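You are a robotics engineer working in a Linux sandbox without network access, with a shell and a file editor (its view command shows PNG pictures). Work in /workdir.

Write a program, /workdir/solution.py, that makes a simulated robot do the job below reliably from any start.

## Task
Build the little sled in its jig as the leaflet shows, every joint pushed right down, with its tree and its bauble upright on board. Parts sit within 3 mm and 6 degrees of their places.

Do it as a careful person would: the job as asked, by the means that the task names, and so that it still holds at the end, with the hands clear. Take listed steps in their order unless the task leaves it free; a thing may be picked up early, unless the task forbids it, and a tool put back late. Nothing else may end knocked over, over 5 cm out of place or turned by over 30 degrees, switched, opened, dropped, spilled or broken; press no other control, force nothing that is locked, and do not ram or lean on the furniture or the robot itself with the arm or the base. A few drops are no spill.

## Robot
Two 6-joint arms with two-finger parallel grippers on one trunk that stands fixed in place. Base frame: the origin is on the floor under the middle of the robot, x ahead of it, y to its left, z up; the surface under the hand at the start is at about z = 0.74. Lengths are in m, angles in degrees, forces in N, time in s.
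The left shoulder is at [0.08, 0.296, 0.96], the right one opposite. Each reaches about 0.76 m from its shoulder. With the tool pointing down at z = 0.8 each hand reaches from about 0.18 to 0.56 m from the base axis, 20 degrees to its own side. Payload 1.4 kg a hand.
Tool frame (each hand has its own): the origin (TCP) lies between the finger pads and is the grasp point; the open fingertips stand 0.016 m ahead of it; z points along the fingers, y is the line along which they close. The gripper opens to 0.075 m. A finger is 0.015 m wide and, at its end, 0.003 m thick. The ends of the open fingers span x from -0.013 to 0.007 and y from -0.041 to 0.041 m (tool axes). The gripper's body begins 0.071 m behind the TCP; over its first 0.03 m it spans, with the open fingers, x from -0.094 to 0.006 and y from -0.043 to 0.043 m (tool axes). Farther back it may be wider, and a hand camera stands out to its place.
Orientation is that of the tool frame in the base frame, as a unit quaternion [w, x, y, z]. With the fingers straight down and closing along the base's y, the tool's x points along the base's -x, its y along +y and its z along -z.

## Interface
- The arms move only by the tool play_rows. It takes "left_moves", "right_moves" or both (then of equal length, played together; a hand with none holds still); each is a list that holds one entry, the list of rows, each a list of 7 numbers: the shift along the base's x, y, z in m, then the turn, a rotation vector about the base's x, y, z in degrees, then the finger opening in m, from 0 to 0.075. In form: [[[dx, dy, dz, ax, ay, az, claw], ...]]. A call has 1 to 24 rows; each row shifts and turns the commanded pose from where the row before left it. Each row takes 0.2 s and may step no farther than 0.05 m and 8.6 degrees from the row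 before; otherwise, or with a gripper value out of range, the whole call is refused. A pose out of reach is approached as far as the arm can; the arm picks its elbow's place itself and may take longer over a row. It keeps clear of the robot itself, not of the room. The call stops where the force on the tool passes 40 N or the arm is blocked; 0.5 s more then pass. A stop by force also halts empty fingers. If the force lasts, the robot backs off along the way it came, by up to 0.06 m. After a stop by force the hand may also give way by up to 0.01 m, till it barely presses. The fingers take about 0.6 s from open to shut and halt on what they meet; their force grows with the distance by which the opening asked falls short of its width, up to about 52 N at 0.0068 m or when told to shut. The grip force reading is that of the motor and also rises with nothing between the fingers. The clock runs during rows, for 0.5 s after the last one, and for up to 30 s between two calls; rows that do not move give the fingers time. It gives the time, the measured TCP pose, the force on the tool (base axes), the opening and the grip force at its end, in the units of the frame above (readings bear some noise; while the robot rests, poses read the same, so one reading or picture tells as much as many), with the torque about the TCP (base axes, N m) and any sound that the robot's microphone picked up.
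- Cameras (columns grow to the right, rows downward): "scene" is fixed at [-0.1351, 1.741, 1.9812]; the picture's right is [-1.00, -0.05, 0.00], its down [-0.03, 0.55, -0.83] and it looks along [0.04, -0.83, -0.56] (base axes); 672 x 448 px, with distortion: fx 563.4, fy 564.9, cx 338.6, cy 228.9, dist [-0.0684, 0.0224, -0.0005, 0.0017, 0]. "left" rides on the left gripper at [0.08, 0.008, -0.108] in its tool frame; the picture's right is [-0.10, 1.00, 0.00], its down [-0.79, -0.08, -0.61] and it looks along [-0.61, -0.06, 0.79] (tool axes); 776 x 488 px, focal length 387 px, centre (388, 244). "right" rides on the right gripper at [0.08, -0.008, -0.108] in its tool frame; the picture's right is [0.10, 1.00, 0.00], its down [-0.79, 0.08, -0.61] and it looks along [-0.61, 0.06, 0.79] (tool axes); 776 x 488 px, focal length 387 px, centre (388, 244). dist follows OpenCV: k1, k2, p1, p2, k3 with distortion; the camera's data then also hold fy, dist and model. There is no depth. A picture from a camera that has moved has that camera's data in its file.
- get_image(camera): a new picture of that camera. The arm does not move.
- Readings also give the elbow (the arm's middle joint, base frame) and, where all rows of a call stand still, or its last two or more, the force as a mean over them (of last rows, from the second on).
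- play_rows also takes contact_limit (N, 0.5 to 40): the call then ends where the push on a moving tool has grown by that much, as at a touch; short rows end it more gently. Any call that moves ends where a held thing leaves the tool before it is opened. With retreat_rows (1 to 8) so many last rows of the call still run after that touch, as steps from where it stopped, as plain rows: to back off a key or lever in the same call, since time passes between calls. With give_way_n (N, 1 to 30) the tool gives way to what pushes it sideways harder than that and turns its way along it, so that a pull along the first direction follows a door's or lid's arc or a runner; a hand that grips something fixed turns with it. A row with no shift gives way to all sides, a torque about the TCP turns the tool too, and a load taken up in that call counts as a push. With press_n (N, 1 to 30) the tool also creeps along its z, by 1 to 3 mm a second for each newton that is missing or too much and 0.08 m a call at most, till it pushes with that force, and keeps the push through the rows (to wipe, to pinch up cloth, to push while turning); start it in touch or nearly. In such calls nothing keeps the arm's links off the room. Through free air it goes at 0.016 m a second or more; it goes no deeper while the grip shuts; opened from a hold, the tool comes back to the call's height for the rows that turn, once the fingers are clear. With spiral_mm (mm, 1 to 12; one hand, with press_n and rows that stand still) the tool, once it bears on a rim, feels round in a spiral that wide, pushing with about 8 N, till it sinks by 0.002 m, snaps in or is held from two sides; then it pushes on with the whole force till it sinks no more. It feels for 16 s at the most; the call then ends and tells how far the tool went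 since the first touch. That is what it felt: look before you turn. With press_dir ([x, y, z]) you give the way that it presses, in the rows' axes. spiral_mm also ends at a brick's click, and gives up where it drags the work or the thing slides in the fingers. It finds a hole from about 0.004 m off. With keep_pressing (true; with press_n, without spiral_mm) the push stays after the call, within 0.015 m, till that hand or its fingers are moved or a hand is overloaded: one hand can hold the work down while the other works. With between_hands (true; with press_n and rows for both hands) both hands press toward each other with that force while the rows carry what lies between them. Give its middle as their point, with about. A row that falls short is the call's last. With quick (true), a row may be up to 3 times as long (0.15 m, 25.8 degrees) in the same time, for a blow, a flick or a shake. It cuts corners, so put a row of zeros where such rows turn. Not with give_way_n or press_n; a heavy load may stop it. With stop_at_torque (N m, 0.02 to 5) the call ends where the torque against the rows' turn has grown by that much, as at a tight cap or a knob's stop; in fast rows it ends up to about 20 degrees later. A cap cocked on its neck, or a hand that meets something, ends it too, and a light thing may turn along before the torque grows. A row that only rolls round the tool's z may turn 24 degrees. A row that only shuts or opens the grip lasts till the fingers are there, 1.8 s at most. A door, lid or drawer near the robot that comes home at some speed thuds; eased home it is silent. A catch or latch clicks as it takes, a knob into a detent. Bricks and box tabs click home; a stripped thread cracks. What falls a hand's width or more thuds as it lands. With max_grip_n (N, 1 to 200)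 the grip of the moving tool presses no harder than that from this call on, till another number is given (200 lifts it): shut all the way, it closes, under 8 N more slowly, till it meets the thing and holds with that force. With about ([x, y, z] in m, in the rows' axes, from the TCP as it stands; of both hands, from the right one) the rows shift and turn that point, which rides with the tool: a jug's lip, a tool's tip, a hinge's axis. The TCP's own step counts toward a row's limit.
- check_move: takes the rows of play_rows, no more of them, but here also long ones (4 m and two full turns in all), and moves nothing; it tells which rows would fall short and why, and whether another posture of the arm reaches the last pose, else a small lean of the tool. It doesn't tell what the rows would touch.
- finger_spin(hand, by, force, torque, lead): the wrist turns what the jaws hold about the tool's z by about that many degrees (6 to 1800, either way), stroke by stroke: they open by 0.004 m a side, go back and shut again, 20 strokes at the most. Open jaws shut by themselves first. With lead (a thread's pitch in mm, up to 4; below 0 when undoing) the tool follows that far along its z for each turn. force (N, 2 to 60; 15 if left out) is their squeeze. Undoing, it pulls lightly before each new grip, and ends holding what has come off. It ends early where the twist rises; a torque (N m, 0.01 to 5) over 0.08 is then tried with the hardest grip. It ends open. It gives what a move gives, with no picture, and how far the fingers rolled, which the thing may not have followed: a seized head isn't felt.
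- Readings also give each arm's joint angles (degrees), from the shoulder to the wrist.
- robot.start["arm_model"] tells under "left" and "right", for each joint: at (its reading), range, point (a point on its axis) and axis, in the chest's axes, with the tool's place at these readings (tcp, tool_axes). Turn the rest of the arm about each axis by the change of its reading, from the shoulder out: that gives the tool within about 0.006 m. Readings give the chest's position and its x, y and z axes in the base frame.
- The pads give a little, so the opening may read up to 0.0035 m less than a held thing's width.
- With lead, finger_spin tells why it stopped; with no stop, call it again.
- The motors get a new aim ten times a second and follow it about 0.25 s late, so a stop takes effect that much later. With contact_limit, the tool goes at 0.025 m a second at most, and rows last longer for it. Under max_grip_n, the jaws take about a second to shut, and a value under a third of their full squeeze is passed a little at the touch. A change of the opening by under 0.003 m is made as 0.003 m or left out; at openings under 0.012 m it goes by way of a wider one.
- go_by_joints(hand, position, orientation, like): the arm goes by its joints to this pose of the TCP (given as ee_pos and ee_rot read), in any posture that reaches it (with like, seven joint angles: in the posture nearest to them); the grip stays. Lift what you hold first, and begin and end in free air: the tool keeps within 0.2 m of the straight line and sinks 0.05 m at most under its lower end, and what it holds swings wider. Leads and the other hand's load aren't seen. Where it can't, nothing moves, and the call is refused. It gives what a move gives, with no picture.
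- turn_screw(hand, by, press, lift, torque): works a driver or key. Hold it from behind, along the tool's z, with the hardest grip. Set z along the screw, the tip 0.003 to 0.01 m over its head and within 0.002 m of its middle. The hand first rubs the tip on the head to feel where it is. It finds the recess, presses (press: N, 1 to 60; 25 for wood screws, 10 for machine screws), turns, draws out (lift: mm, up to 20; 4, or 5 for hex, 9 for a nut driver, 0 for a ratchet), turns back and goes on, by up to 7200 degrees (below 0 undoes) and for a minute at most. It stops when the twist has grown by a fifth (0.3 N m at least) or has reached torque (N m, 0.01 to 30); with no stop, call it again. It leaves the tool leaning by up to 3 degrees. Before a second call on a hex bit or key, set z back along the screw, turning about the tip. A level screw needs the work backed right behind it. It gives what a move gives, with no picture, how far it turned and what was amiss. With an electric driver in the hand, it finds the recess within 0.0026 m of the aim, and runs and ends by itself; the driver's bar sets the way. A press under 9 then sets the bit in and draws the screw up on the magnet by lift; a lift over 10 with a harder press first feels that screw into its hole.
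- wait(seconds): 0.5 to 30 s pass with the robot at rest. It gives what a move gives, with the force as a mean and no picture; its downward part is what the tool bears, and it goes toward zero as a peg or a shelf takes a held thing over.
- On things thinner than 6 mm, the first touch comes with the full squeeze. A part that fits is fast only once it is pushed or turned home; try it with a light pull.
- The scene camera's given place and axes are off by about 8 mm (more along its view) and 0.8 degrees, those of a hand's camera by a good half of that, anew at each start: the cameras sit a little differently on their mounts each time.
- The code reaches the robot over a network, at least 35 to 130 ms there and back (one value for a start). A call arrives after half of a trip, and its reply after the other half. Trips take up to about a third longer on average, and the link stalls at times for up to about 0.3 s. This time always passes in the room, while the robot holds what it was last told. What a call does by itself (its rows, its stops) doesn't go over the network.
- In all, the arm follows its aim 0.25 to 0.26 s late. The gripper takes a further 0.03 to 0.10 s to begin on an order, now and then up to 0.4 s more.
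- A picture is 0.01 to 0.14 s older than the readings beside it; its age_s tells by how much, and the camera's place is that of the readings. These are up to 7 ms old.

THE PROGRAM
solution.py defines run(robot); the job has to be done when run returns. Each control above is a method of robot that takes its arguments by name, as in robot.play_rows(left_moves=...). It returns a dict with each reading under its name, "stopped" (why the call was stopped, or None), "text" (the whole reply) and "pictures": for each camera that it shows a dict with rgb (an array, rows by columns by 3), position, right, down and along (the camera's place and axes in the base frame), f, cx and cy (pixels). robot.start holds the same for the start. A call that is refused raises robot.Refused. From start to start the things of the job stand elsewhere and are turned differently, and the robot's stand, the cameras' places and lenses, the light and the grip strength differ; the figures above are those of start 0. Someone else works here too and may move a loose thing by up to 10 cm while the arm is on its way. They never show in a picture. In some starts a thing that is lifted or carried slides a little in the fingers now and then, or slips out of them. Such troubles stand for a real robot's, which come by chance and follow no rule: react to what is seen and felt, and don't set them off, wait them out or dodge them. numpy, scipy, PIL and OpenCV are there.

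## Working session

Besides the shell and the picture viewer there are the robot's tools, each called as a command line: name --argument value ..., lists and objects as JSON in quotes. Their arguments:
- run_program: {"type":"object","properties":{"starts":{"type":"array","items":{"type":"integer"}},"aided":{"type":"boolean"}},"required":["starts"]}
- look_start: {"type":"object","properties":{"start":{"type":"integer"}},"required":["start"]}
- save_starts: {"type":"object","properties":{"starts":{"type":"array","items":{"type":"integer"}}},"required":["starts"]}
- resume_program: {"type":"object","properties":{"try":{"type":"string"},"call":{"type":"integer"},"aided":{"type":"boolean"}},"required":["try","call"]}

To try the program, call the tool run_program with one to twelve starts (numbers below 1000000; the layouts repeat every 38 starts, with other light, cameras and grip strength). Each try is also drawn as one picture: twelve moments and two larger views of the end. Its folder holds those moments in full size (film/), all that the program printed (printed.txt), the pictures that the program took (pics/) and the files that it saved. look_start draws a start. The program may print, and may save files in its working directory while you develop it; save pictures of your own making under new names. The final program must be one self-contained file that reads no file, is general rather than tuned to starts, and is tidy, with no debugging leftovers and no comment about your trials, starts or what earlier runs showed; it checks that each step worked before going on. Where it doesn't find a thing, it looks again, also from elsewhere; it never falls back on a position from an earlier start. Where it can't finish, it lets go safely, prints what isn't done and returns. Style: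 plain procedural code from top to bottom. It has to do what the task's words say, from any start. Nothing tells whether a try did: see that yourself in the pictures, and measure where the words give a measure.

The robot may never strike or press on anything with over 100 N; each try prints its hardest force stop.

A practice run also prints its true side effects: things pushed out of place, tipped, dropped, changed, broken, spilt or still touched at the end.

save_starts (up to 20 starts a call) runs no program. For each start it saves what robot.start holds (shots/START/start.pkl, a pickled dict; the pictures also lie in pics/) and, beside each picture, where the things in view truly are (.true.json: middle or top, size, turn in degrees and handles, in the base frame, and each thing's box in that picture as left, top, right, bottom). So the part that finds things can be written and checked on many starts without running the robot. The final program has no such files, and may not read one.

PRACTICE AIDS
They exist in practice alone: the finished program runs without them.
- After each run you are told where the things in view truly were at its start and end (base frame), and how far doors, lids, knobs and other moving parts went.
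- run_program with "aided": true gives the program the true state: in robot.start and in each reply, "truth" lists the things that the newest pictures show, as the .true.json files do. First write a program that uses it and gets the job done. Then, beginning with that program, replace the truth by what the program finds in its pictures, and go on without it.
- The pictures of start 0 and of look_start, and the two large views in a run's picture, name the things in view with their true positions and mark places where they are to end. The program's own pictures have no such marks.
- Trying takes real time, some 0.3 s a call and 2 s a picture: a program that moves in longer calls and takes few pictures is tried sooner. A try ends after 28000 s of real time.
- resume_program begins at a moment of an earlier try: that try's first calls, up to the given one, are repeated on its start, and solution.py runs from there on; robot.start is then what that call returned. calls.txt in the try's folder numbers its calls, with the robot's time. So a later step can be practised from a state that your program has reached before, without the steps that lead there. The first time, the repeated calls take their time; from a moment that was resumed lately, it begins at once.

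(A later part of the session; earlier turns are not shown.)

run_program --starts '[1078,1028,1029,1034,1037,1007,1019,1024]' --aided true

```text
start 1078: the program ran to its end; ended at 1059 s after 985 calls; force stops 0; side effects: none; picture: runs/074_start1078/film.png
truly, at the start (base frame, m): sled runner middle [0.555, 0.232, 0.778], turned -87.0 degrees; sled runner middle [0.557, 0.187, 0.778], turned -87.0 degrees; cross bearer middle [0.365, 0.303, 0.756], turned 104.0 degrees; cross bearer middle [0.39, 0.111, 0.756], turned -158.0 degrees; backrest middle [0.626, 0.318, 0.784], turned -87.0 degrees; narrow slat middle [0.425, -0.08, 0.756], turned -86.0 degrees; narrow slat middle [0.434, -0.2, 0.756], turned -86.0 degrees; wide slat middle [0.429, -0.14, 0.756], turned -86.0 degrees; tow bar middle [0.691, -0.187, 0.748], turned 94.0 degrees; small bauble middle [0.623, 0.002, 0.786], turned 16.0 degrees; mini yarn tree middle [0.517, -0.267, 0.777], turned -15.0 degrees; slat rest middle [0.429, -0.14, 0.746], turned -86.0 degrees; clear dome middle [0.487, 0.58, 0.777], turned -90.0 degrees; ornament rack middle [0.617, -0.076, 0.748], turned -101.0 degrees; green mailer left inner wall middle [0.475, -0.376, 0.741], turned to -0.0 degrees (shut 90.0, open 0.0); name board middle [0.637, 0.54, 0.763], turned -90.0 degrees
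truly, at the end (base frame, m): sled runner middle [0.558, 0.119, 0.784], turned -90.0 degrees; sled runner middle [0.557, 0.039, 0.783], turned -90.0 degrees; cross bearer middle [0.517, 0.079, 0.795], turned 90.0 degrees; cross bearer middle [0.622, 0.079, 0.798], turned -90.0 degrees; backrest middle [0.639, 0.078, 0.827], turned -90.0 degrees; narrow slat middle [0.569, 0.037, 0.805], turned -90.0 degrees; narrow slat middle [0.569, 0.121, 0.806], turned -90.0 degrees; wide slat middle [0.569, 0.079, 0.806], turned -90.0 degrees; tow bar middle [0.454, 0.08, 0.802], turned 90.0 degrees; small bauble middle [0.622, -0.039, 0.784], turned 5.0 degrees; mini yarn tree middle [0.517, -0.267, 0.777], turned -15.0 degrees; green mailer left front ear middle [0.405, -0.463, 0.741], turned to -0.0 degrees (shut 90.0, open 0.0); green mailer left wall top middle [0.475, -0.41, 0.741], turned to -0.0 degrees (shut 90.0, open 0.0); green mailer left outer wall middle [0.475, -0.445, 0.741], turned to -0.0 degrees (shut 90.0, open 0.0); green mailer left inner wall middle [0.475, -0.376, 0.741], turned to -0.0 degrees (shut 90.0, open 0.0); green mailer front wall middle [0.403, -0.58, 0.741], turned to -0.0 degrees (shut 90.0, open 0.0)
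truly, parts that move: green mailer left inner wall turns from 90 (shut) to 0 (open) degrees: -0 at the start, -0 to -0 on the way, -0 at the end; green mailer left front ear turns from 90 (shut) to 0 (open) degrees: -0 at the start, -0 to -0 on the way, -0 at the end; green mailer left wall top turns from 90 (shut) to 0 (open) degrees: -0 at the start, -0 to -0 on the way, -0 at the end; green mailer left outer wall turns from 90 (shut) to 0 (open) degrees: -0 at the start, -0 to -0 on the way, -0 at the end; green mailer front wall turns from 90 (shut) to 0 (open) degrees: -0 at the start, -0 to -0 on the way, -0 at the end; green mailer left back ear turns from 90 (shut) to 0 (open) degrees: 0 at the start, 0 to 0 on the way, 0 at the end; green mailer left lid wing turns from 90 (shut) to 0 (open) degrees: 0 at the start, 0 to 0 on the way, 0 at the end

start 1028: the program ran to its end; ended at 812 s after 723 calls; force stops 0; side effects: none; picture: runs/074_start1028/film.png
truly, at the start (base frame, m): sled runner middle [0.418, 0.279, 0.778], turned -89.0 degrees; sled runner middle [0.419, 0.234, 0.778], turned -89.0 degrees; cross bearer middle [0.263, 0.197, 0.756], turned -107.0 degrees; cross bearer middle [0.412, 0.361, 0.76], turned -89.0 degrees; backrest middle [0.492, 0.362, 0.784], turned -89.0 degrees; narrow slat middle [0.338, -0.03, 0.756], turned -98.0 degrees; narrow slat middle [0.322, -0.149, 0.756], turned -98.0 degrees; wide slat middle [0.33, -0.09, 0.756], turned -98.0 degrees; tow bar middle [0.597, 0.296, 0.748], turned -85.0 degrees; small bauble middle [0.55, -0.118, 0.772], turned 165.0 degrees; mini yarn tree middle [0.48, -0.195, 0.777], turned 122.0 degrees; slat rest middle [0.33, -0.09, 0.746], turned -98.0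 degrees; slotted rack middle [0.428, 0.319, 0.745], turned -89.0 degrees; ornament rack middle [0.506, -0.027, 0.748], turned -71.0 degrees; green mailer left inner wall middle [0.375, -0.326, 0.741], turned to -0.0 degrees (shut 90.0, open 0.0); green mailer left wall top middle [0.375, -0.36, 0.741], turned to -0.0 degrees (shut 90.0, open 0.0)
truly, at the end (base frame, m): sled runner middle [0.457, 0.17, 0.782], turned -90.0 degrees; sled runner middle [0.457, 0.09, 0.782], turned -90.0 degrees; cross bearer middle [0.417, 0.13, 0.794], turned -90.0 degrees; cross bearer middle [0.522, 0.13, 0.794], turned -90.0 degrees; backrest middle [0.559, 0.13, 0.818], turned -90.0 degrees; narrow slat middle [0.47, 0.088, 0.803], turned -90.0 degrees; narrow slat middle [0.47, 0.172, 0.804], turned -90.0 degrees; wide slat middle [0.47, 0.13, 0.803], turned -90.0 degrees; tow bar middle [0.354, 0.131, 0.804], turned -90.0 degrees; small bauble middle [0.49, 0.13, 0.835], turned -135.0 degrees; mini yarn tree middle [0.442, 0.13, 0.834], turned 121.0 degrees; green mailer left front ear middle [0.305, -0.413, 0.741], turned to -0.0 degrees (shut 90.0, open 0.0); green mailer left outer wall middle [0.375, -0.395, 0.741], turned to -0.0 degrees (shut 90.0, open 0.0); green mailer left wall top middle [0.375, -0.36, 0.741], turned to -0.0 degrees (shut 90.0, open 0.0); green mailer front wall middle [0.303, -0.53, 0.741], turned to -0.0 degrees (shut 90.0, open 0.0); green mailer left inner wall middle [0.375, -0.326, 0.741], turned to -0.0 degrees (shut 90.0, open 0.0)
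truly, parts that move: green mailer left inner wall turns from 90 (shut) to 0 (open) degrees: -0 at the start, -0 to -0 on the way, -0 at the end; green mailer left wall top turns from 90 (shut) to 0 (open) degrees: -0 at the start, -0 to -0 on the way, -0 at the end; green mailer left front ear turns from 90 (shut) to 0 (open) degrees: -0 at the start, -0 to -0 on the way, -0 at the end; green mailer left outer wall turns from 90 (shut) to 0 (open) degrees: -0 at the start, -0 to -0 on the way, -0 at the end; green mailer front wall turns from 90 (shut) to 0 (open) degrees: -0 at the start, -0 to -0 on the way, -0 at the end; green mailer left back ear turns from 90 (shut) to 0 (open) degrees: 0 at the start, 0 to 0 on the way, 0 at the end; green mailer left lid wing turns from 90 (shut) to 0 (open) degrees: 0 at the start, 0 to 0 on the way, 0 at the end; green mailer back wall turns from 90 (shut) to 0 (open) degrees: -0 at the start, -0 to -0 on the way, -0 at the end

start 1029: the program ran to its end; ended at 1025 s after 919 calls; force stops 0; side effects: none; picture: runs/074_start1029/film.png
truly, at the start (base frame, m): sled runner middle [0.459, 0.228, 0.778], turned -94.0 degrees; sled runner middle [0.456, 0.183, 0.778], turned -94.0 degrees; cross bearer middle [0.313, 0.247, 0.756], turned 91.0 degrees; cross bearer middle [0.46, 0.31, 0.76], turned -94.0 degrees; backrest middle [0.539, 0.305, 0.784], turned -94.0 degrees; narrow slat middle [0.393, -0.106, 0.756], turned -103.0 degrees; narrow slat middle [0.366, -0.223, 0.756], turned -103.0 degrees; wide slat middle [0.379, -0.165, 0.756], turned -103.0 degrees; tow bar middle [0.58, -0.176, 0.748], turned 94.0 degrees; small bauble middle [0.635, -0.161, 0.772], turned 156.0 degrees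; mini yarn tree middle [0.583, -0.274, 0.777], turned 8.0 degrees; green mailer left front ear middle [0.305, -0.463, 0.741], turned to -0.0 degrees (shut 90.0, open 0.0); green mailer left outer wall middle [0.375, -0.445, 0.741], turned to -0.0 degrees (shut 90.0, open 0.0); green mailer left wall top middle [0.375, -0.41, 0.741], turned to -0.0 degrees (shut 90.0, open 0.0); green mailer left inner wall middle [0.375, -0.376, 0.741], turned to -0.0 degrees (shut 90.0, open 0.0); green mailer front wall middle [0.303, -0.58, 0.741], turned to -0.0 degrees (shut 90.0, open 0.0)
truly, at the end (base frame, m): sled runner middle [0.457, 0.12, 0.782], turned -90.0 degrees; sled runner middle [0.457, 0.04, 0.782], turned -90.0 degrees; cross bearer middle [0.417, 0.08, 0.794], turned 90.0 degrees; cross bearer middle [0.522, 0.08, 0.794], turned -90.0 degrees; backrest middle [0.559, 0.08, 0.819], turned -90.0 degrees; narrow slat middle [0.47, 0.038, 0.804], turned -90.0 degrees; narrow slat middle [0.47, 0.122, 0.804], turned -90.0 degrees; wide slat middle [0.47, 0.08, 0.803], turned -90.0 degrees; tow bar middle [0.355, 0.08, 0.805], turned 90.0 degrees; small bauble middle [0.49, 0.08, 0.835], turned 103.0 degrees; mini yarn tree middle [0.442, 0.08, 0.834], turned 61.0 degrees; green mailer left front ear middle [0.305, -0.463, 0.741], turned to -0.0 degrees (shut 90.0, open 0.0); green mailer left wall top middle [0.375, -0.41, 0.741], turned to -0.0 degrees (shut 90.0, open 0.0); green mailer left outer wall middle [0.375, -0.445, 0.741], turned to -0.0 degrees (shut 90.0, open 0.0); green mailer left inner wall middle [0.375, -0.376, 0.741], turned to -0.0 degrees (shut 90.0, open 0.0); clear dome middle [0.387, 0.58, 0.777], turned -90.0 degrees
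truly, parts that move: green mailer left front ear turns from 90 (shut) to 0 (open) degrees: -0 at the start, -0 to -0 on the way, -0 at the end; green mailer left outer wall turns from 90 (shut) to 0 (open) degrees: -0 at the start, -0 to -0 on the way, -0 at the end; green mailer left wall top turns from 90 (shut) to 0 (open) degrees: -0 at the start, -0 to -0 on the way, -0 at the end; green mailer left inner wall turns from 90 (shut) to 0 (open) degrees: -0 at the start, -0 to -0 on the way, -0 at the end; green mailer front wall turns from 90 (shut) to 0 (open) degrees: -0 at the start, -0 to -0 on the way, -0 at the end; green mailer left back ear turns from 90 (shut) to 0 (open) degrees: 0 at the start, 0 to 0 on the way, 0 at the end; green mailer left lid wing turns from 90 (shut) to 0 (open) degrees: 0 at the start, 0 to 0 on the way, 0 at the end

start 1034: the program ran to its end; ended at 860 s after 789 calls; force stops 0; side effects: none; picture: runs/074_start1034/film.png
truly, at the start (base frame, m): sled runner middle [0.387, 0.295, 0.778], turned -90.0 degrees; sled runner middle [0.387, 0.25, 0.778], turned -90.0 degrees; cross bearer middle [0.293, 0.214, 0.756], turned -174.0 degrees; cross bearer middle [0.335, 0.474, 0.756], turned 24.0 degrees; backrest middle [0.462, 0.377, 0.784], turned -90.0 degrees; narrow slat middle [0.286, 0.03, 0.756], turned -89.0 degrees; narrow slat middle [0.287, -0.09, 0.756], turned -89.0 degrees; wide slat middle [0.287, -0.03, 0.756], turned -89.0 degrees; tow bar middle [0.579, 0.15, 0.748], turned 63.0 degrees; small bauble middle [0.577, 0.079, 0.772], turned -85.0 degrees; mini yarn tree middle [0.44, -0.232, 0.777], turned 161.0 degrees; slat rest middle [0.287, -0.03, 0.746], turned -89.0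 degrees; ornament rack middle [0.472, -0.07, 0.748], turned -90.0 degrees; slotted rack middle [0.397, 0.335, 0.745], turned -90.0 degrees; green mailer left inner wall middle [0.325, -0.326, 0.741], turned to -0.0 degrees (shut 90.0, open 0.0); green mailer left wall top middle [0.325, -0.36, 0.741], turned to -0.0 degrees (shut 90.0, open 0.0)
truly, at the end (base frame, m): sled runner middle [0.407, 0.17, 0.782], turned -90.0 degrees; sled runner middle [0.407, 0.091, 0.782], turned -90.0 degrees; cross bearer middle [0.472, 0.131, 0.794], turned 90.0 degrees; cross bearer middle [0.367, 0.131, 0.794], turned -90.0 degrees; backrest middle [0.509, 0.131, 0.818], turned -90.0 degrees; narrow slat middle [0.42, 0.089, 0.804], turned -90.0 degrees; narrow slat middle [0.42, 0.173, 0.804], turned -90.0 degrees; wide slat middle [0.42, 0.131, 0.803], turned -90.0 degrees; tow bar middle [0.305, 0.131, 0.805], turned -90.0 degrees; small bauble middle [0.44, 0.131, 0.835], turned -125.0 degrees; mini yarn tree middle [0.392, 0.131, 0.834], turned 135.0 degrees; green mailer left front ear middle [0.255, -0.413, 0.741], turned to -0.0 degrees (shut 90.0, open 0.0); green mailer left outer wall middle [0.325, -0.395, 0.741], turned to -0.0 degrees (shut 90.0, open 0.0); green mailer left wall top middle [0.325, -0.36, 0.741], turned to -0.0 degrees (shut 90.0, open 0.0); green mailer left inner wall middle [0.325, -0.326, 0.741], turned to -0.0 degrees (shut 90.0, open 0.0); green mailer left back ear middle [0.395, -0.413, 0.741], turned to 0.0 degrees (shut 90.0, open 0.0)
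truly, parts that move: green mailer left inner wall turns from 90 (shut) to 0 (open) degrees: -0 at the start, -0 to -0 on the way, -0 at the end; green mailer left wall top turns from 90 (shut) to 0 (open) degrees: -0 at the start, -0 to -0 on the way, -0 at the end; green mailer left outer wall turns from 90 (shut) to 0 (open) degrees: -0 at the start, -0 to -0 on the way, -0 at the end; green mailer left back ear turns from 90 (shut) to 0 (open) degrees: 0 at the start, 0 to 0 on the way, 0 at the end; green mailer left front ear turns from 90 (shut) to 0 (open) degrees: -0 at the start, -0 to -0 on the way, -0 at the end; green mailer left lid wing turns from 90 (shut) to 0 (open) degrees: 0 at the start, 0 to 0 on the way, 0 at the end; green mailer back wall turns from 90 (shut) to 0 (open) degrees: -0 at the start, -0 to -0 on the way, -0 at the end; green mailer lid turns from 90 (shut) to 0 (open) degrees: -0 at the start, -0 to -0 on the way, -0 at the end

start 1037: the program ran to its end; ended at 797 s after 746 calls; force stops 0; side effects: none; picture: runs/074_start1037/film.png
truly, at the start (base frame, m): sled runner middle [0.398, 0.359, 0.778], turned -90.0 degrees; sled runner middle [0.398, 0.314, 0.778], turned -90.0 degrees; cross bearer middle [0.252, 0.269, 0.756], turned -176.0 degrees; cross bearer middle [0.393, 0.441, 0.76], turned -90.0 degrees; backrest middle [0.473, 0.441, 0.784], turned -90.0 degrees; narrow slat middle [0.292, 0.014, 0.756], turned -90.0 degrees; narrow slat middle [0.293, -0.106, 0.756], turned -90.0 degrees; wide slat middle [0.293, -0.046, 0.756], turned -90.0 degrees; tow bar middle [0.238, 0.117, 0.748], turned 160.0 degrees; small bauble middle [0.511, 0.065, 0.772], turned -128.0 degrees;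 mini yarn tree middle [0.512, -0.115, 0.777], turned -104.0 degrees; slat rest middle [0.293, -0.046, 0.746], turned -90.0 degrees; ornament rack middle [0.438, 0.005, 0.748], turned -111.0 degrees; slotted rack middle [0.408, 0.399, 0.745], turned -90.0 degrees; green mailer left inner wall middle [0.325, -0.276, 0.741], turned to -0.0 degrees (shut 90.0, open 0.0); green mailer left wall top middle [0.325, -0.31, 0.741], turned to -0.0 degrees (shut 90.0, open 0.0)
truly, at the end (base frame, m): sled runner middle [0.407, 0.22, 0.782], turned -90.0 degrees; sled runner middle [0.407, 0.14, 0.782], turned -90.0 degrees; cross bearer middle [0.472, 0.18, 0.794], turned 89.0 degrees; cross bearer middle [0.367, 0.18, 0.794], turned 90.0 degrees; backrest middle [0.509, 0.18, 0.818], turned -90.0 degrees; narrow slat middle [0.419, 0.138, 0.803], turned -90.0 degrees; narrow slat middle [0.42, 0.222, 0.803], turned -90.0 degrees; wide slat middle [0.42, 0.18, 0.803], turned -90.0 degrees; tow bar middle [0.304, 0.18, 0.804], turned 90.0 degrees; small bauble middle [0.44, 0.18, 0.835], turned 2.0 degrees; mini yarn tree middle [0.392, 0.18, 0.834], turned -99.0 degrees; green mailer left front ear middle [0.255, -0.363, 0.741], turned to -0.0 degrees (shut 90.0, open 0.0); green mailer front wall middle [0.253, -0.48, 0.741], turned to -0.0 degrees (shut 90.0, open 0.0); green mailer middle [0.325, -0.48, 0.741], turned -90.0 degrees; slotted rack middle [0.408, 0.399, 0.745], turned -90.0 degrees; green mailer left outer wall middle [0.325, -0.345, 0.741], turned to -0.0 degrees (shut 90.0, open 0.0)
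truly, parts that move: green mailer left inner wall turns from 90 (shut) to 0 (open) degrees: -0 at the start, -0 to -0 on the way, -0 at the end; green mailer left wall top turns from 90 (shut) to 0 (open) degrees: -0 at the start, -0 to -0 on the way, -0 at the end; green mailer left outer wall turns from 90 (shut) to 0 (open) degrees: -0 at the start, -0 to -0 on the way, -0 at the end; green mailer back wall turns from 90 (shut) to 0 (open) degrees: -0 at the start, -0 to -0 on the way, -0 at the end; green mailer left front ear turns from 90 (shut) to 0 (open) degrees: -0 at the start, -0 to -0 on the way, -0 at the end; green mailer left back ear turns from 90 (shut) to 0 (open) degrees: 0 at the start, 0 to 0 on the way, 0 at the end; green mailer left lid wing turns from 90 (shut) to 0 (open) degrees: 0 at the start, 0 to 0 on the way, 0 at the end; green mailer tuck flap turns from 90 (shut) to 0 (open) degrees: -0 at the start, -0 to -0 on the way, -0 at the end

start 1007: the program ran to its end; ended at 1502 s after 1194 calls; force stops 0; side effects: none; picture: runs/074_start1007/film.png
truly, at the start (base frame, m): sled runner middle [0.343, 0.326, 0.778], turned -80.0 degrees; sled runner middle [0.351, 0.281, 0.778], turned -80.0 degrees; cross bearer middle [0.555, 0.323, 0.756], turned -73.0 degrees; cross bearer middle [0.324, 0.405, 0.76], turned -80.0 degrees; backrest middle [0.403, 0.419, 0.784], turned -80.0 degrees; narrow slat middle [0.298, 0.013, 0.756], turned -89.0 degrees; narrow slat middle [0.301, -0.107, 0.756], turned -89.0 degrees; wide slat middle [0.3, -0.047, 0.756], turned -89.0 degrees; tow bar middle [0.652, -0.071, 0.748], turned -163.0 degrees; small bauble middle [0.473, 0.084, 0.772], turned -69.0 degrees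; mini yarn tree middle [0.573, -0.041, 0.75], turned -108.0 degrees; green mailer left outer wall middle [0.325, -0.345, 0.741], turned to -0.0 degrees (shut 90.0, open 0.0); green mailer left front ear middle [0.255, -0.363, 0.741], turned to -0.0 degrees (shut 90.0, open 0.0); green mailer left wall top middle [0.325, -0.31, 0.741], turned to -0.0 degrees (shut 90.0, open 0.0); slotted rack middle [0.346, 0.367, 0.745], turned -80.0 degrees; green mailer left back ear middle [0.395, -0.363, 0.741], turned to 0.0 degrees (shut 90.0, open 0.0)
truly, at the end (base frame, m): sled runner middle [0.407, 0.22, 0.782], turned -90.0 degrees; sled runner middle [0.407, 0.14, 0.782], turned -90.0 degrees; cross bearer middle [0.472, 0.18, 0.794], turned -90.0 degrees; cross bearer middle [0.367, 0.18, 0.794], turned 90.0 degrees; backrest middle [0.509, 0.18, 0.818], turned -90.0 degrees; narrow slat middle [0.42, 0.139, 0.804], turned -90.0 degrees; narrow slat middle [0.42, 0.223, 0.803], turned -90.0 degrees; wide slat middle [0.42, 0.18, 0.803], turned -90.0 degrees; tow bar middle [0.304, 0.18, 0.805], turned -90.0 degrees; small bauble middle [0.44, 0.181, 0.836], turned 108.0 degrees; mini yarn tree middle [0.392, 0.18, 0.834], turned -14.0 degrees; green mailer middle [0.325, -0.48, 0.741], turned -90.0 degrees; slotted rack middle [0.346, 0.367, 0.745], turned -80.0 degrees; green mailer left outer wall middle [0.325, -0.345, 0.741], turned to -0.0 degrees (shut 90.0, open 0.0); green mailer left front ear middle [0.255, -0.363, 0.741], turned to -0.0 degrees (shut 90.0, open 0.0); green mailer front wall middle [0.253, -0.48, 0.741], turned to -0.0 degrees (shut 90.0, open 0.0)
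truly, parts that move: green mailer left outer wall turns from 90 (shut) to 0 (open) degrees: -0 at the start, -0 to -0 on the way, -0 at the end; green mailer left front ear turns from 90 (shut) to 0 (open) degrees: -0 at the start, -0 to -0 on the way, -0 at the end; green mailer left wall top turns from 90 (shut) to 0 (open) degrees: -0 at the start, -0 to -0 on the way, -0 at the end; green mailer left back ear turns from 90 (shut) to 0 (open) degrees: 0 at the start, 0 to 0 on the way, 0 at the end; green mailer front wall turns from 90 (shut) to 0 (open) degrees: -0 at the start, -0 to -0 on the way, -0 at the end; green mailer left inner wall turns from 90 (shut) to 0 (open) degrees: -0 at the start, -0 to -0 on the way, -0 at the end; green mailer left lid wing turns from 90 (shut) to 0 (open) degrees: 0 at the start, 0 to 0 on the way, 0 at the end; green mailer back wall turns from 90 (shut) to 0 (open) degrees: -0 at the start, -0 to -0 on the way, -0 at the end

start 1019: the program ran to its end; ended at 429 s after 435 calls; force stops 0; side effects: none; picture: runs/074_start1019/film.png
truly, at the start (base frame, m): sled runner middle [0.568, -0.149, 0.778], turned -144.0 degrees; sled runner middle [0.532, -0.175, 0.778], turned -144.0 degrees; cross bearer middle [0.483, 0.044, 0.756], turned 53.0 degrees; cross bearer middle [0.631, -0.096, 0.76], turned -144.0 degrees; backrest middle [0.679, -0.161, 0.784], turned -144.0 degrees; narrow slat middle [0.34, -0.291, 0.756], turned -134.0 degrees; narrow slat middle [0.256, -0.376, 0.756], turned -134.0 degrees; wide slat middle [0.298, -0.333, 0.756], turned -134.0 degrees; tow bar middle [0.452, -0.61, 0.748], turned -59.0 degrees; small bauble middle [0.446, -0.457, 0.772], turned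 -106.0 degrees; mini yarn tree middle [0.397, -0.52, 0.777], turned -162.0 degrees; slat rest middle [0.298, -0.333, 0.746], turned -134.0 degrees; ornament rack middle [0.355, -0.454, 0.748], turned -135.0 degrees; leaflet middle [0.703, -0.432, 0.873], turned -141.0 degrees; slotted rack middle [0.606, -0.133, 0.745], turned -144.0 degrees
truly, at the end (base frame, m): sled runner middle [0.478, -0.238, 0.782], turned -135.0 degrees; sled runner middle [0.422, -0.295, 0.782], turned -135.0 degrees; cross bearer middle [0.422, -0.239, 0.794], turned 45.0 degrees; cross bearer middle [0.496, -0.313, 0.794], turned -134.0 degrees; backrest middle [0.678, -0.161, 0.784], turned -144.0 degrees; narrow slat middle [0.43, -0.306, 0.803], turned -135.0 degrees; narrow slat middle [0.256, -0.376, 0.756], turned -134.0 degrees; wide slat middle [0.459, -0.276, 0.803], turned -135.0 degrees; tow bar middle [0.452, -0.61, 0.748], turned -59.0 degrees; small bauble middle [0.446, -0.457, 0.772], turned -106.0 degrees; mini yarn tree middle [0.397, -0.52, 0.777], turned -162.0 degrees; ornament rack middle [0.355, -0.454, 0.748], turned -135.0 degrees; slat rest middle [0.298, -0.333, 0.746], turned -134.0 degrees; green mailer left inner wall middle [0.07, -0.531, 0.741], turned to -0.0 degrees (shut 90.0, open 0.0); green mailer left back ear middle [0.058, -0.642, 0.741], turned to 0.0 degrees (shut 90.0, open 0.0); green mailer left lid wing middle [0.106, -0.694, 0.741], turned to 0.0 degrees (shut 90.0, open 0.0)
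truly, parts that move: green mailer left lid wing turns from 90 (shut) to 0 (open) degrees: 0 at the start, 0 to 0 on the way, 0 at the end; green mailer left inner wall turns from 90 (shut) to 0 (open) degrees: -0 at the start, -0 to -0 on the way, -0 at the end; green mailer left back ear turns from 90 (shut) to 0 (open) degrees: 0 at the start, 0 to 0 on the way, 0 at the end

start 1024: the program ran to its end; ended at 921 s after 837 calls; force stops 0; side effects: none; picture: runs/074_start1024/film.png
truly, at the start (base frame, m): sled runner middle [0.466, 0.295, 0.778], turned -89.0 degrees; sled runner middle [0.468, 0.25, 0.778], turned -89.0 degrees; cross bearer middle [0.355, 0.463, 0.756], turned -142.0 degrees; cross bearer middle [0.669, 0.176, 0.756], turned -105.0 degrees; backrest middle [0.54, 0.378, 0.784], turned -89.0 degrees; narrow slat middle [0.405, -0.051, 0.756], turned -81.0 degrees; narrow slat middle [0.424, -0.169, 0.756], turned -81.0 degrees; wide slat middle [0.415, -0.11, 0.756], turned -81.0 degrees; tow bar middle [0.698, -0.116, 0.748], turned -128.0 degrees; small bauble middle [0.479, 0.012, 0.772], turned -6.0 degrees; mini yarn tree middle [0.557, -0.102, 0.777], turned -115.0 degrees; green mailer left front ear middle [0.355, -0.413, 0.741], turned to -0.0 degrees (shut 90.0, open 0.0); green mailer front wall middle [0.353, -0.53, 0.741], turned to -0.0 degrees (shut 90.0, open 0.0); green mailer left outer wall middle [0.425, -0.395, 0.741], turned to -0.0 degrees (shut 90.0, open 0.0); green mailer left wall top middle [0.425, -0.36, 0.741], turned to -0.0 degrees (shut 90.0, open 0.0); green mailer left inner wall middle [0.425, -0.326, 0.741], turned to -0.0 degrees (shut 90.0, open 0.0)
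truly, at the end (base frame, m): sled runner middle [0.507, 0.17, 0.782], turned -90.0 degrees; sled runner middle [0.507, 0.091, 0.782], turned -90.0 degrees; cross bearer middle [0.467, 0.131, 0.795], turned 90.0 degrees; cross bearer middle [0.572, 0.131, 0.794], turned -90.0 degrees; backrest middle [0.609, 0.131, 0.818], turned -90.0 degrees; narrow slat middle [0.52, 0.089, 0.805], turned -90.0 degrees; narrow slat middle [0.52, 0.173, 0.804], turned -90.0 degrees; wide slat middle [0.52, 0.131, 0.803], turned -90.0 degrees; tow bar middle [0.405, 0.131, 0.805], turned -90.0 degrees; small bauble middle [0.54, 0.131, 0.836], turned -46.0 degrees; mini yarn tree middle [0.492, 0.131, 0.834], turned -131.0 degrees; green mailer left front ear middle [0.355, -0.413, 0.741], turned to -0.0 degrees (shut 90.0, open 0.0); green mailer front wall middle [0.353, -0.53, 0.741], turned to -0.0 degrees (shut 90.0, open 0.0); green mailer left outer wall middle [0.425, -0.395, 0.741], turned to -0.0 degrees (shut 90.0, open 0.0); green mailer left wall top middle [0.425, -0.36, 0.741], turned to -0.0 degrees (shut 90.0, open 0.0); green mailer left inner wall middle [0.425, -0.326, 0.741], turned to -0.0 degrees (shut 90.0, open 0.0)
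truly, parts that move: green mailer left front ear turns from 90 (shut) to 0 (open) degrees: -0 at the start, -0 to -0 on the way, -0 at the end; green mailer front wall turns from 90 (shut) to 0 (open) degrees: -0 at the start, -0 to -0 on the way, -0 at the end; green mailer left outer wall turns from 90 (shut) to 0 (open) degrees: -0 at the start, -0 to -0 on the way, -0 at the end; green mailer left wall top turns from 90 (shut) to 0 (open) degrees: -0 at the start, -0 to -0 on the way, -0 at the end; green mailer left inner wall turns from 90 (shut) to 0 (open) degrees: -0 at the start, -0 to -0 on the way, -0 at the end; green mailer left back ear turns from 90 (shut) to 0 (open) degrees: 0 at the start, 0 to 0 on the way, 0 at the end; green mailer left lid wing turns from 90 (shut) to 0 (open) degrees: 0 at the start, 0 to 0 on the way, 0 at the end
```

```bash
cd /workdir; ls runs | tail -12; wc -l src/*.py; tail -40 runs/074_start1019/notes.txt | cut -c1-260; cat runs/074_start1019/printed.txt | tail -5 | cut -c1-300
```

```text
071_start1002
071_start1040
072_start1002
073_start1002
074_start1007
074_start1019
074_start1024
074_start1028
074_start1029
074_start1034
074_start1037
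074_start1078
   312 src/p1_shapes.py
   258 src/p2_vision.py
   247 src/p3_arms.py
   165 src/p4_routes.py
   206 src/p5_grasps.py
   295 src/p6_find.py
   169 src/p7_survey.py
   483 src/p8_hands.py
   236 src/p9_job.py
  2371 total
321    drive [1.2 10.6 -18.3] 1 [-0.1 0.5 -0.0] [-0.1 -0.0 0.0] [0.1 0.0 -0.1] [-0.5 -0.2 0.1] [-0.7 -0.4 0.2] 0.88 
329 sled r2(0.1 0.2 -0.0 0.1 0.0 -0.1|0.9) r1(-0.6 0.3 -0.1 0.3 0.0 -0.0|0.9) b1(-0.6 -0.3 0.2 -0.1 0.3 0.5|0.8) b2(-0.1 0.1 0.2 -0.0 -0.0 0.2|0.8)
329 true rr(-1.2 -0.9 0.4|0) rr(-1.3 -1.5 0.4|0) br(-1.2 -0.5 0.0|0) br(-1.6 -1.9 0.0|0)
329 wide slat plan ('right', True, '1.4', '32') [0.0 0.0 73.0 0.0 0.0 0.0]
332 pick wide slat 0.93 [0.0 -0.2 0.5 0.6 0.3 -0.1] [-0.7 2.4 43.0 0.4 -0.1 0.2]
334 pick wide slat 0.89 [0.1 -0.3 0.5 0.7 0.4 -0.0] [-0.9 0.3 19.4 -0.3 0.1 -0.1]
338 pick wide slat 0.88 [0.1 -0.3 0.5 0.8 0.6 0.1] [-0.3 -0.6 -0.4 -0.2 -0.1 0.1]
339 width 0.031 55.2 [-1.1 -0.1 -0.6 -0.3 -0.0 0.3]
345 held wide slat 0.94 [0.3 0.1 0.4 0.2 -0.5 0.1]
349 over wide slat 0.93 miss [0.3 -0.3 0.5 0.2 -0.3 -0.2]
354 down [0.2 0.1 7.9 0.1 -0.1 -0.1] 5
356    feel [0.0 0.0 1.5] [-0.5 0.2 7.7] [0.0 -0.0 -0.1] [-0.8 -0.1 -0.0] [-0.9 0.0 0.1] [-0.7 0.5 0.2] 0.92 
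358    drive [0.0 0.0 0.0] 1 [-1.1 0.5 7.7] [-0.0 -0.0 -0.3] [-0.9 -0.1 -0.0] [-0.9 0.1 0.1] [-0.7 0.5 0.2] 0.92 
361    drive [0.2 -0.1 -2.0] 1 [-0.9 0.3 7.0] [-0.1 0.1 -0.1] [-0.9 -0.1 -0.0] [-0.8 0.1 0.0] [-0.7 0.5 0.1] 0.92 
364    drive [0.4 -0.3 -3.5] 1 [-0.8 0.2 4.2] [-0.1 -0.0 -0.3] [-0.9 -0.1 0.0] [-0.7 -0.0 -0.1] [-0.7 0.4 0.2] 0.92 
367    drive [0.5 -0.3 -3.5] 1 [-0.8 0.1 2.2] [-0.0 -0.1 -0.3] [-1.0 -0.1 0.1] [-0.6 -0.1 -0.1] [-0.7 0.3 0.1] 0.93 
370    drive [0.5 -0.4 -3.5] 1 [-0.8 -0.1 0.9] [0.1 0.1 -0.4] [-1.0 -0.1 0.1] [-0.5 -0.6 -0.0] [-0.8 0.1 0.1] 0.92 
373    drive [0.5 -0.4 -3.5] 1 [-0.8 -0.1 0.5] [0.1 0.2 -0.4] [-1.1 -0.1 0.1] [-0.6 -0.5 -0.1] [-0.8 0.1 0.1] 0.91 
376    drive [1.0 -0.3 -7.5] 1 [-0.9 -0.1 0.3] [-0.0 -0.0 -0.3] [-1.0 -0.1 0.2] [-0.6 -0.4 -0.1] [-0.8 0.1 0.1] 0.91 
384 sled r2(-0.4 0.2 0.0 -0.1 0.1 -0.1|0.8) r1(-1.1 -0.2 -0.1 0.0 0.1 0.0|0.8) b1(-0.6 -0.4 -0.2 -0.2 0.1 0.4|0.9) b2(-0.7 0.1 0.2 -0.1 -0.1 0.2|0.8) wt(-0.9 -0.1 0.4 -0.0 -0.0 -0.3|1.0)
384 true rr(-1.9 -1.6 0.4|0) rr(-1.3 -1.5 0.4|0) br(-1.9 -1.2 0.0|0) br(-1.6 -1.9 0.0|0) wt(-1.4 -1.9 0.0|1)
384 narrow slat 1 plan ('right', True, '1.7', '20') [-0.9 -42.0 73.0 0.0 -5.0 0.0]
387 pick narrow slat 1 0.95 [-0.2 0.1 0.4 0.5 0.3 0.3] [-2.0 -0.4 43.1 -0.2 0.4 -0.3]
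389 pick narrow slat 1 0.95 [-0.3 0.0 0.4 0.6 0.3 0.3] [0.3 0.5 19.7 -0.1 0.3 0.2]
393 pick narrow slat 1 0.94 [-0.3 0.1 0.4 0.5 0.3 0.3] [0.6 -0.8 -1.2 -0.2 0.1 -0.2]
395 width 0.019 55.5 [0.4 0.0 -0.8 -0.1 0.3 -0.1]
400 held narrow slat 1 0.93 [-0.2 -0.1 1.1 -0.2 -0.6 -0.0]
403 over narrow slat 1 0.95 miss [-0.1 -0.5 0.0 -0.1 -0.1 -0.1]
405 down [0.1 -0.7 7.7 0.0 0.1 -0.2] 2
407    feel [0.0 0.0 1.5] [-0.4 -0.4 7.9] [-0.0 0.1 -0.1] [-0.7 -0.0 -0.1] [-1.1 0.2 0.3] [-1.1 0.0 0.4] 0.90 
409    drive [0.0 0.0 0.0] 1 [-0.9 -0.3 8.0] [-0.1 0.0 -0.2] [-0.7 0.0 -0.1] [-1.1 0.2 0.3] [-1.1 0.0 0.4] 0.90 
412    drive [0.2 0.1 -2.0] 1 [-0.5 -0.3 7.7] [0.1 0.1 -0.2] [-0.7 -0.0 -0.1] [-1.0 0.1 0.3] [-1.0 -0.0 0.4] 0.90 
415    drive [0.3 0.2 -3.5] 1 [-0.5 -0.2 7.2] [0.1 0.1 -0.2] [-0.8 -0.1 -0.1] [-1.0 0.1 0.3] [-1.0 0.1 0.4] 0.91 
418    drive [0.5 0.4 -5.2] 1 [-0.2 -0.1 4.4] [0.0 0.2 -0.2] [-0.8 -0.1 -0.0] [-0.9 0.2 0.2] [-0.9 0.1 0.4] 0.90 
421    drive [0.4 0.5 -5.2] 1 [-0.2 -0.0 0.1] [0.1 0.0 -0.2] [-0.9 -0.3 0.2] [-1.1 0.1 0.4] [-0.6 -0.1 0.4] 0.93 
424    drive [0.7 0.5 -9.7] 1 [-0.2 -0.2 -0.1] [0.0 0.0 -0.2] [-0.9 -0.3 0.3] [-1.1 -0.0 0.4] [-0.5 -0.4 0.5] 0.92 
432 sled r2(0.1 -0.0 -0.2 -0.1 0.0 -0.0|0.9) r1(-1.0 -0.1 -0.1 -0.0 0.0 0.0|0.9) b1(-0.9 -0.1 0.0 -0.2 0.2 0.4|0.8) b2(-1.0 0.1 0.3 -0.1 1.7 0.3|0.8) wt(-0.5 0.1 0.3 0.0 0.2 -0.1|0.9) n1(-0.2 0.2 0.5 -0.2 -0.2 -0.2|0.8)
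432 true rr(-1.9 -1.6 0.4|0) rr(-1.3 -1.5 0.4|0) br(-1.2 -1.9 0.0|2) br(-1.6 -1.9 0.0|0) nt(-0.7 -1.6 0.0|0) wt(-1.4 -1.9 0.0|0)
432 narrow slat 2 plan None None
435 FIN ['narrow slat 2 not fitted', 'backrest not fitted', 'tow bar not fitted', 'tree not fitted', 'bauble not fitted'] 1025
```

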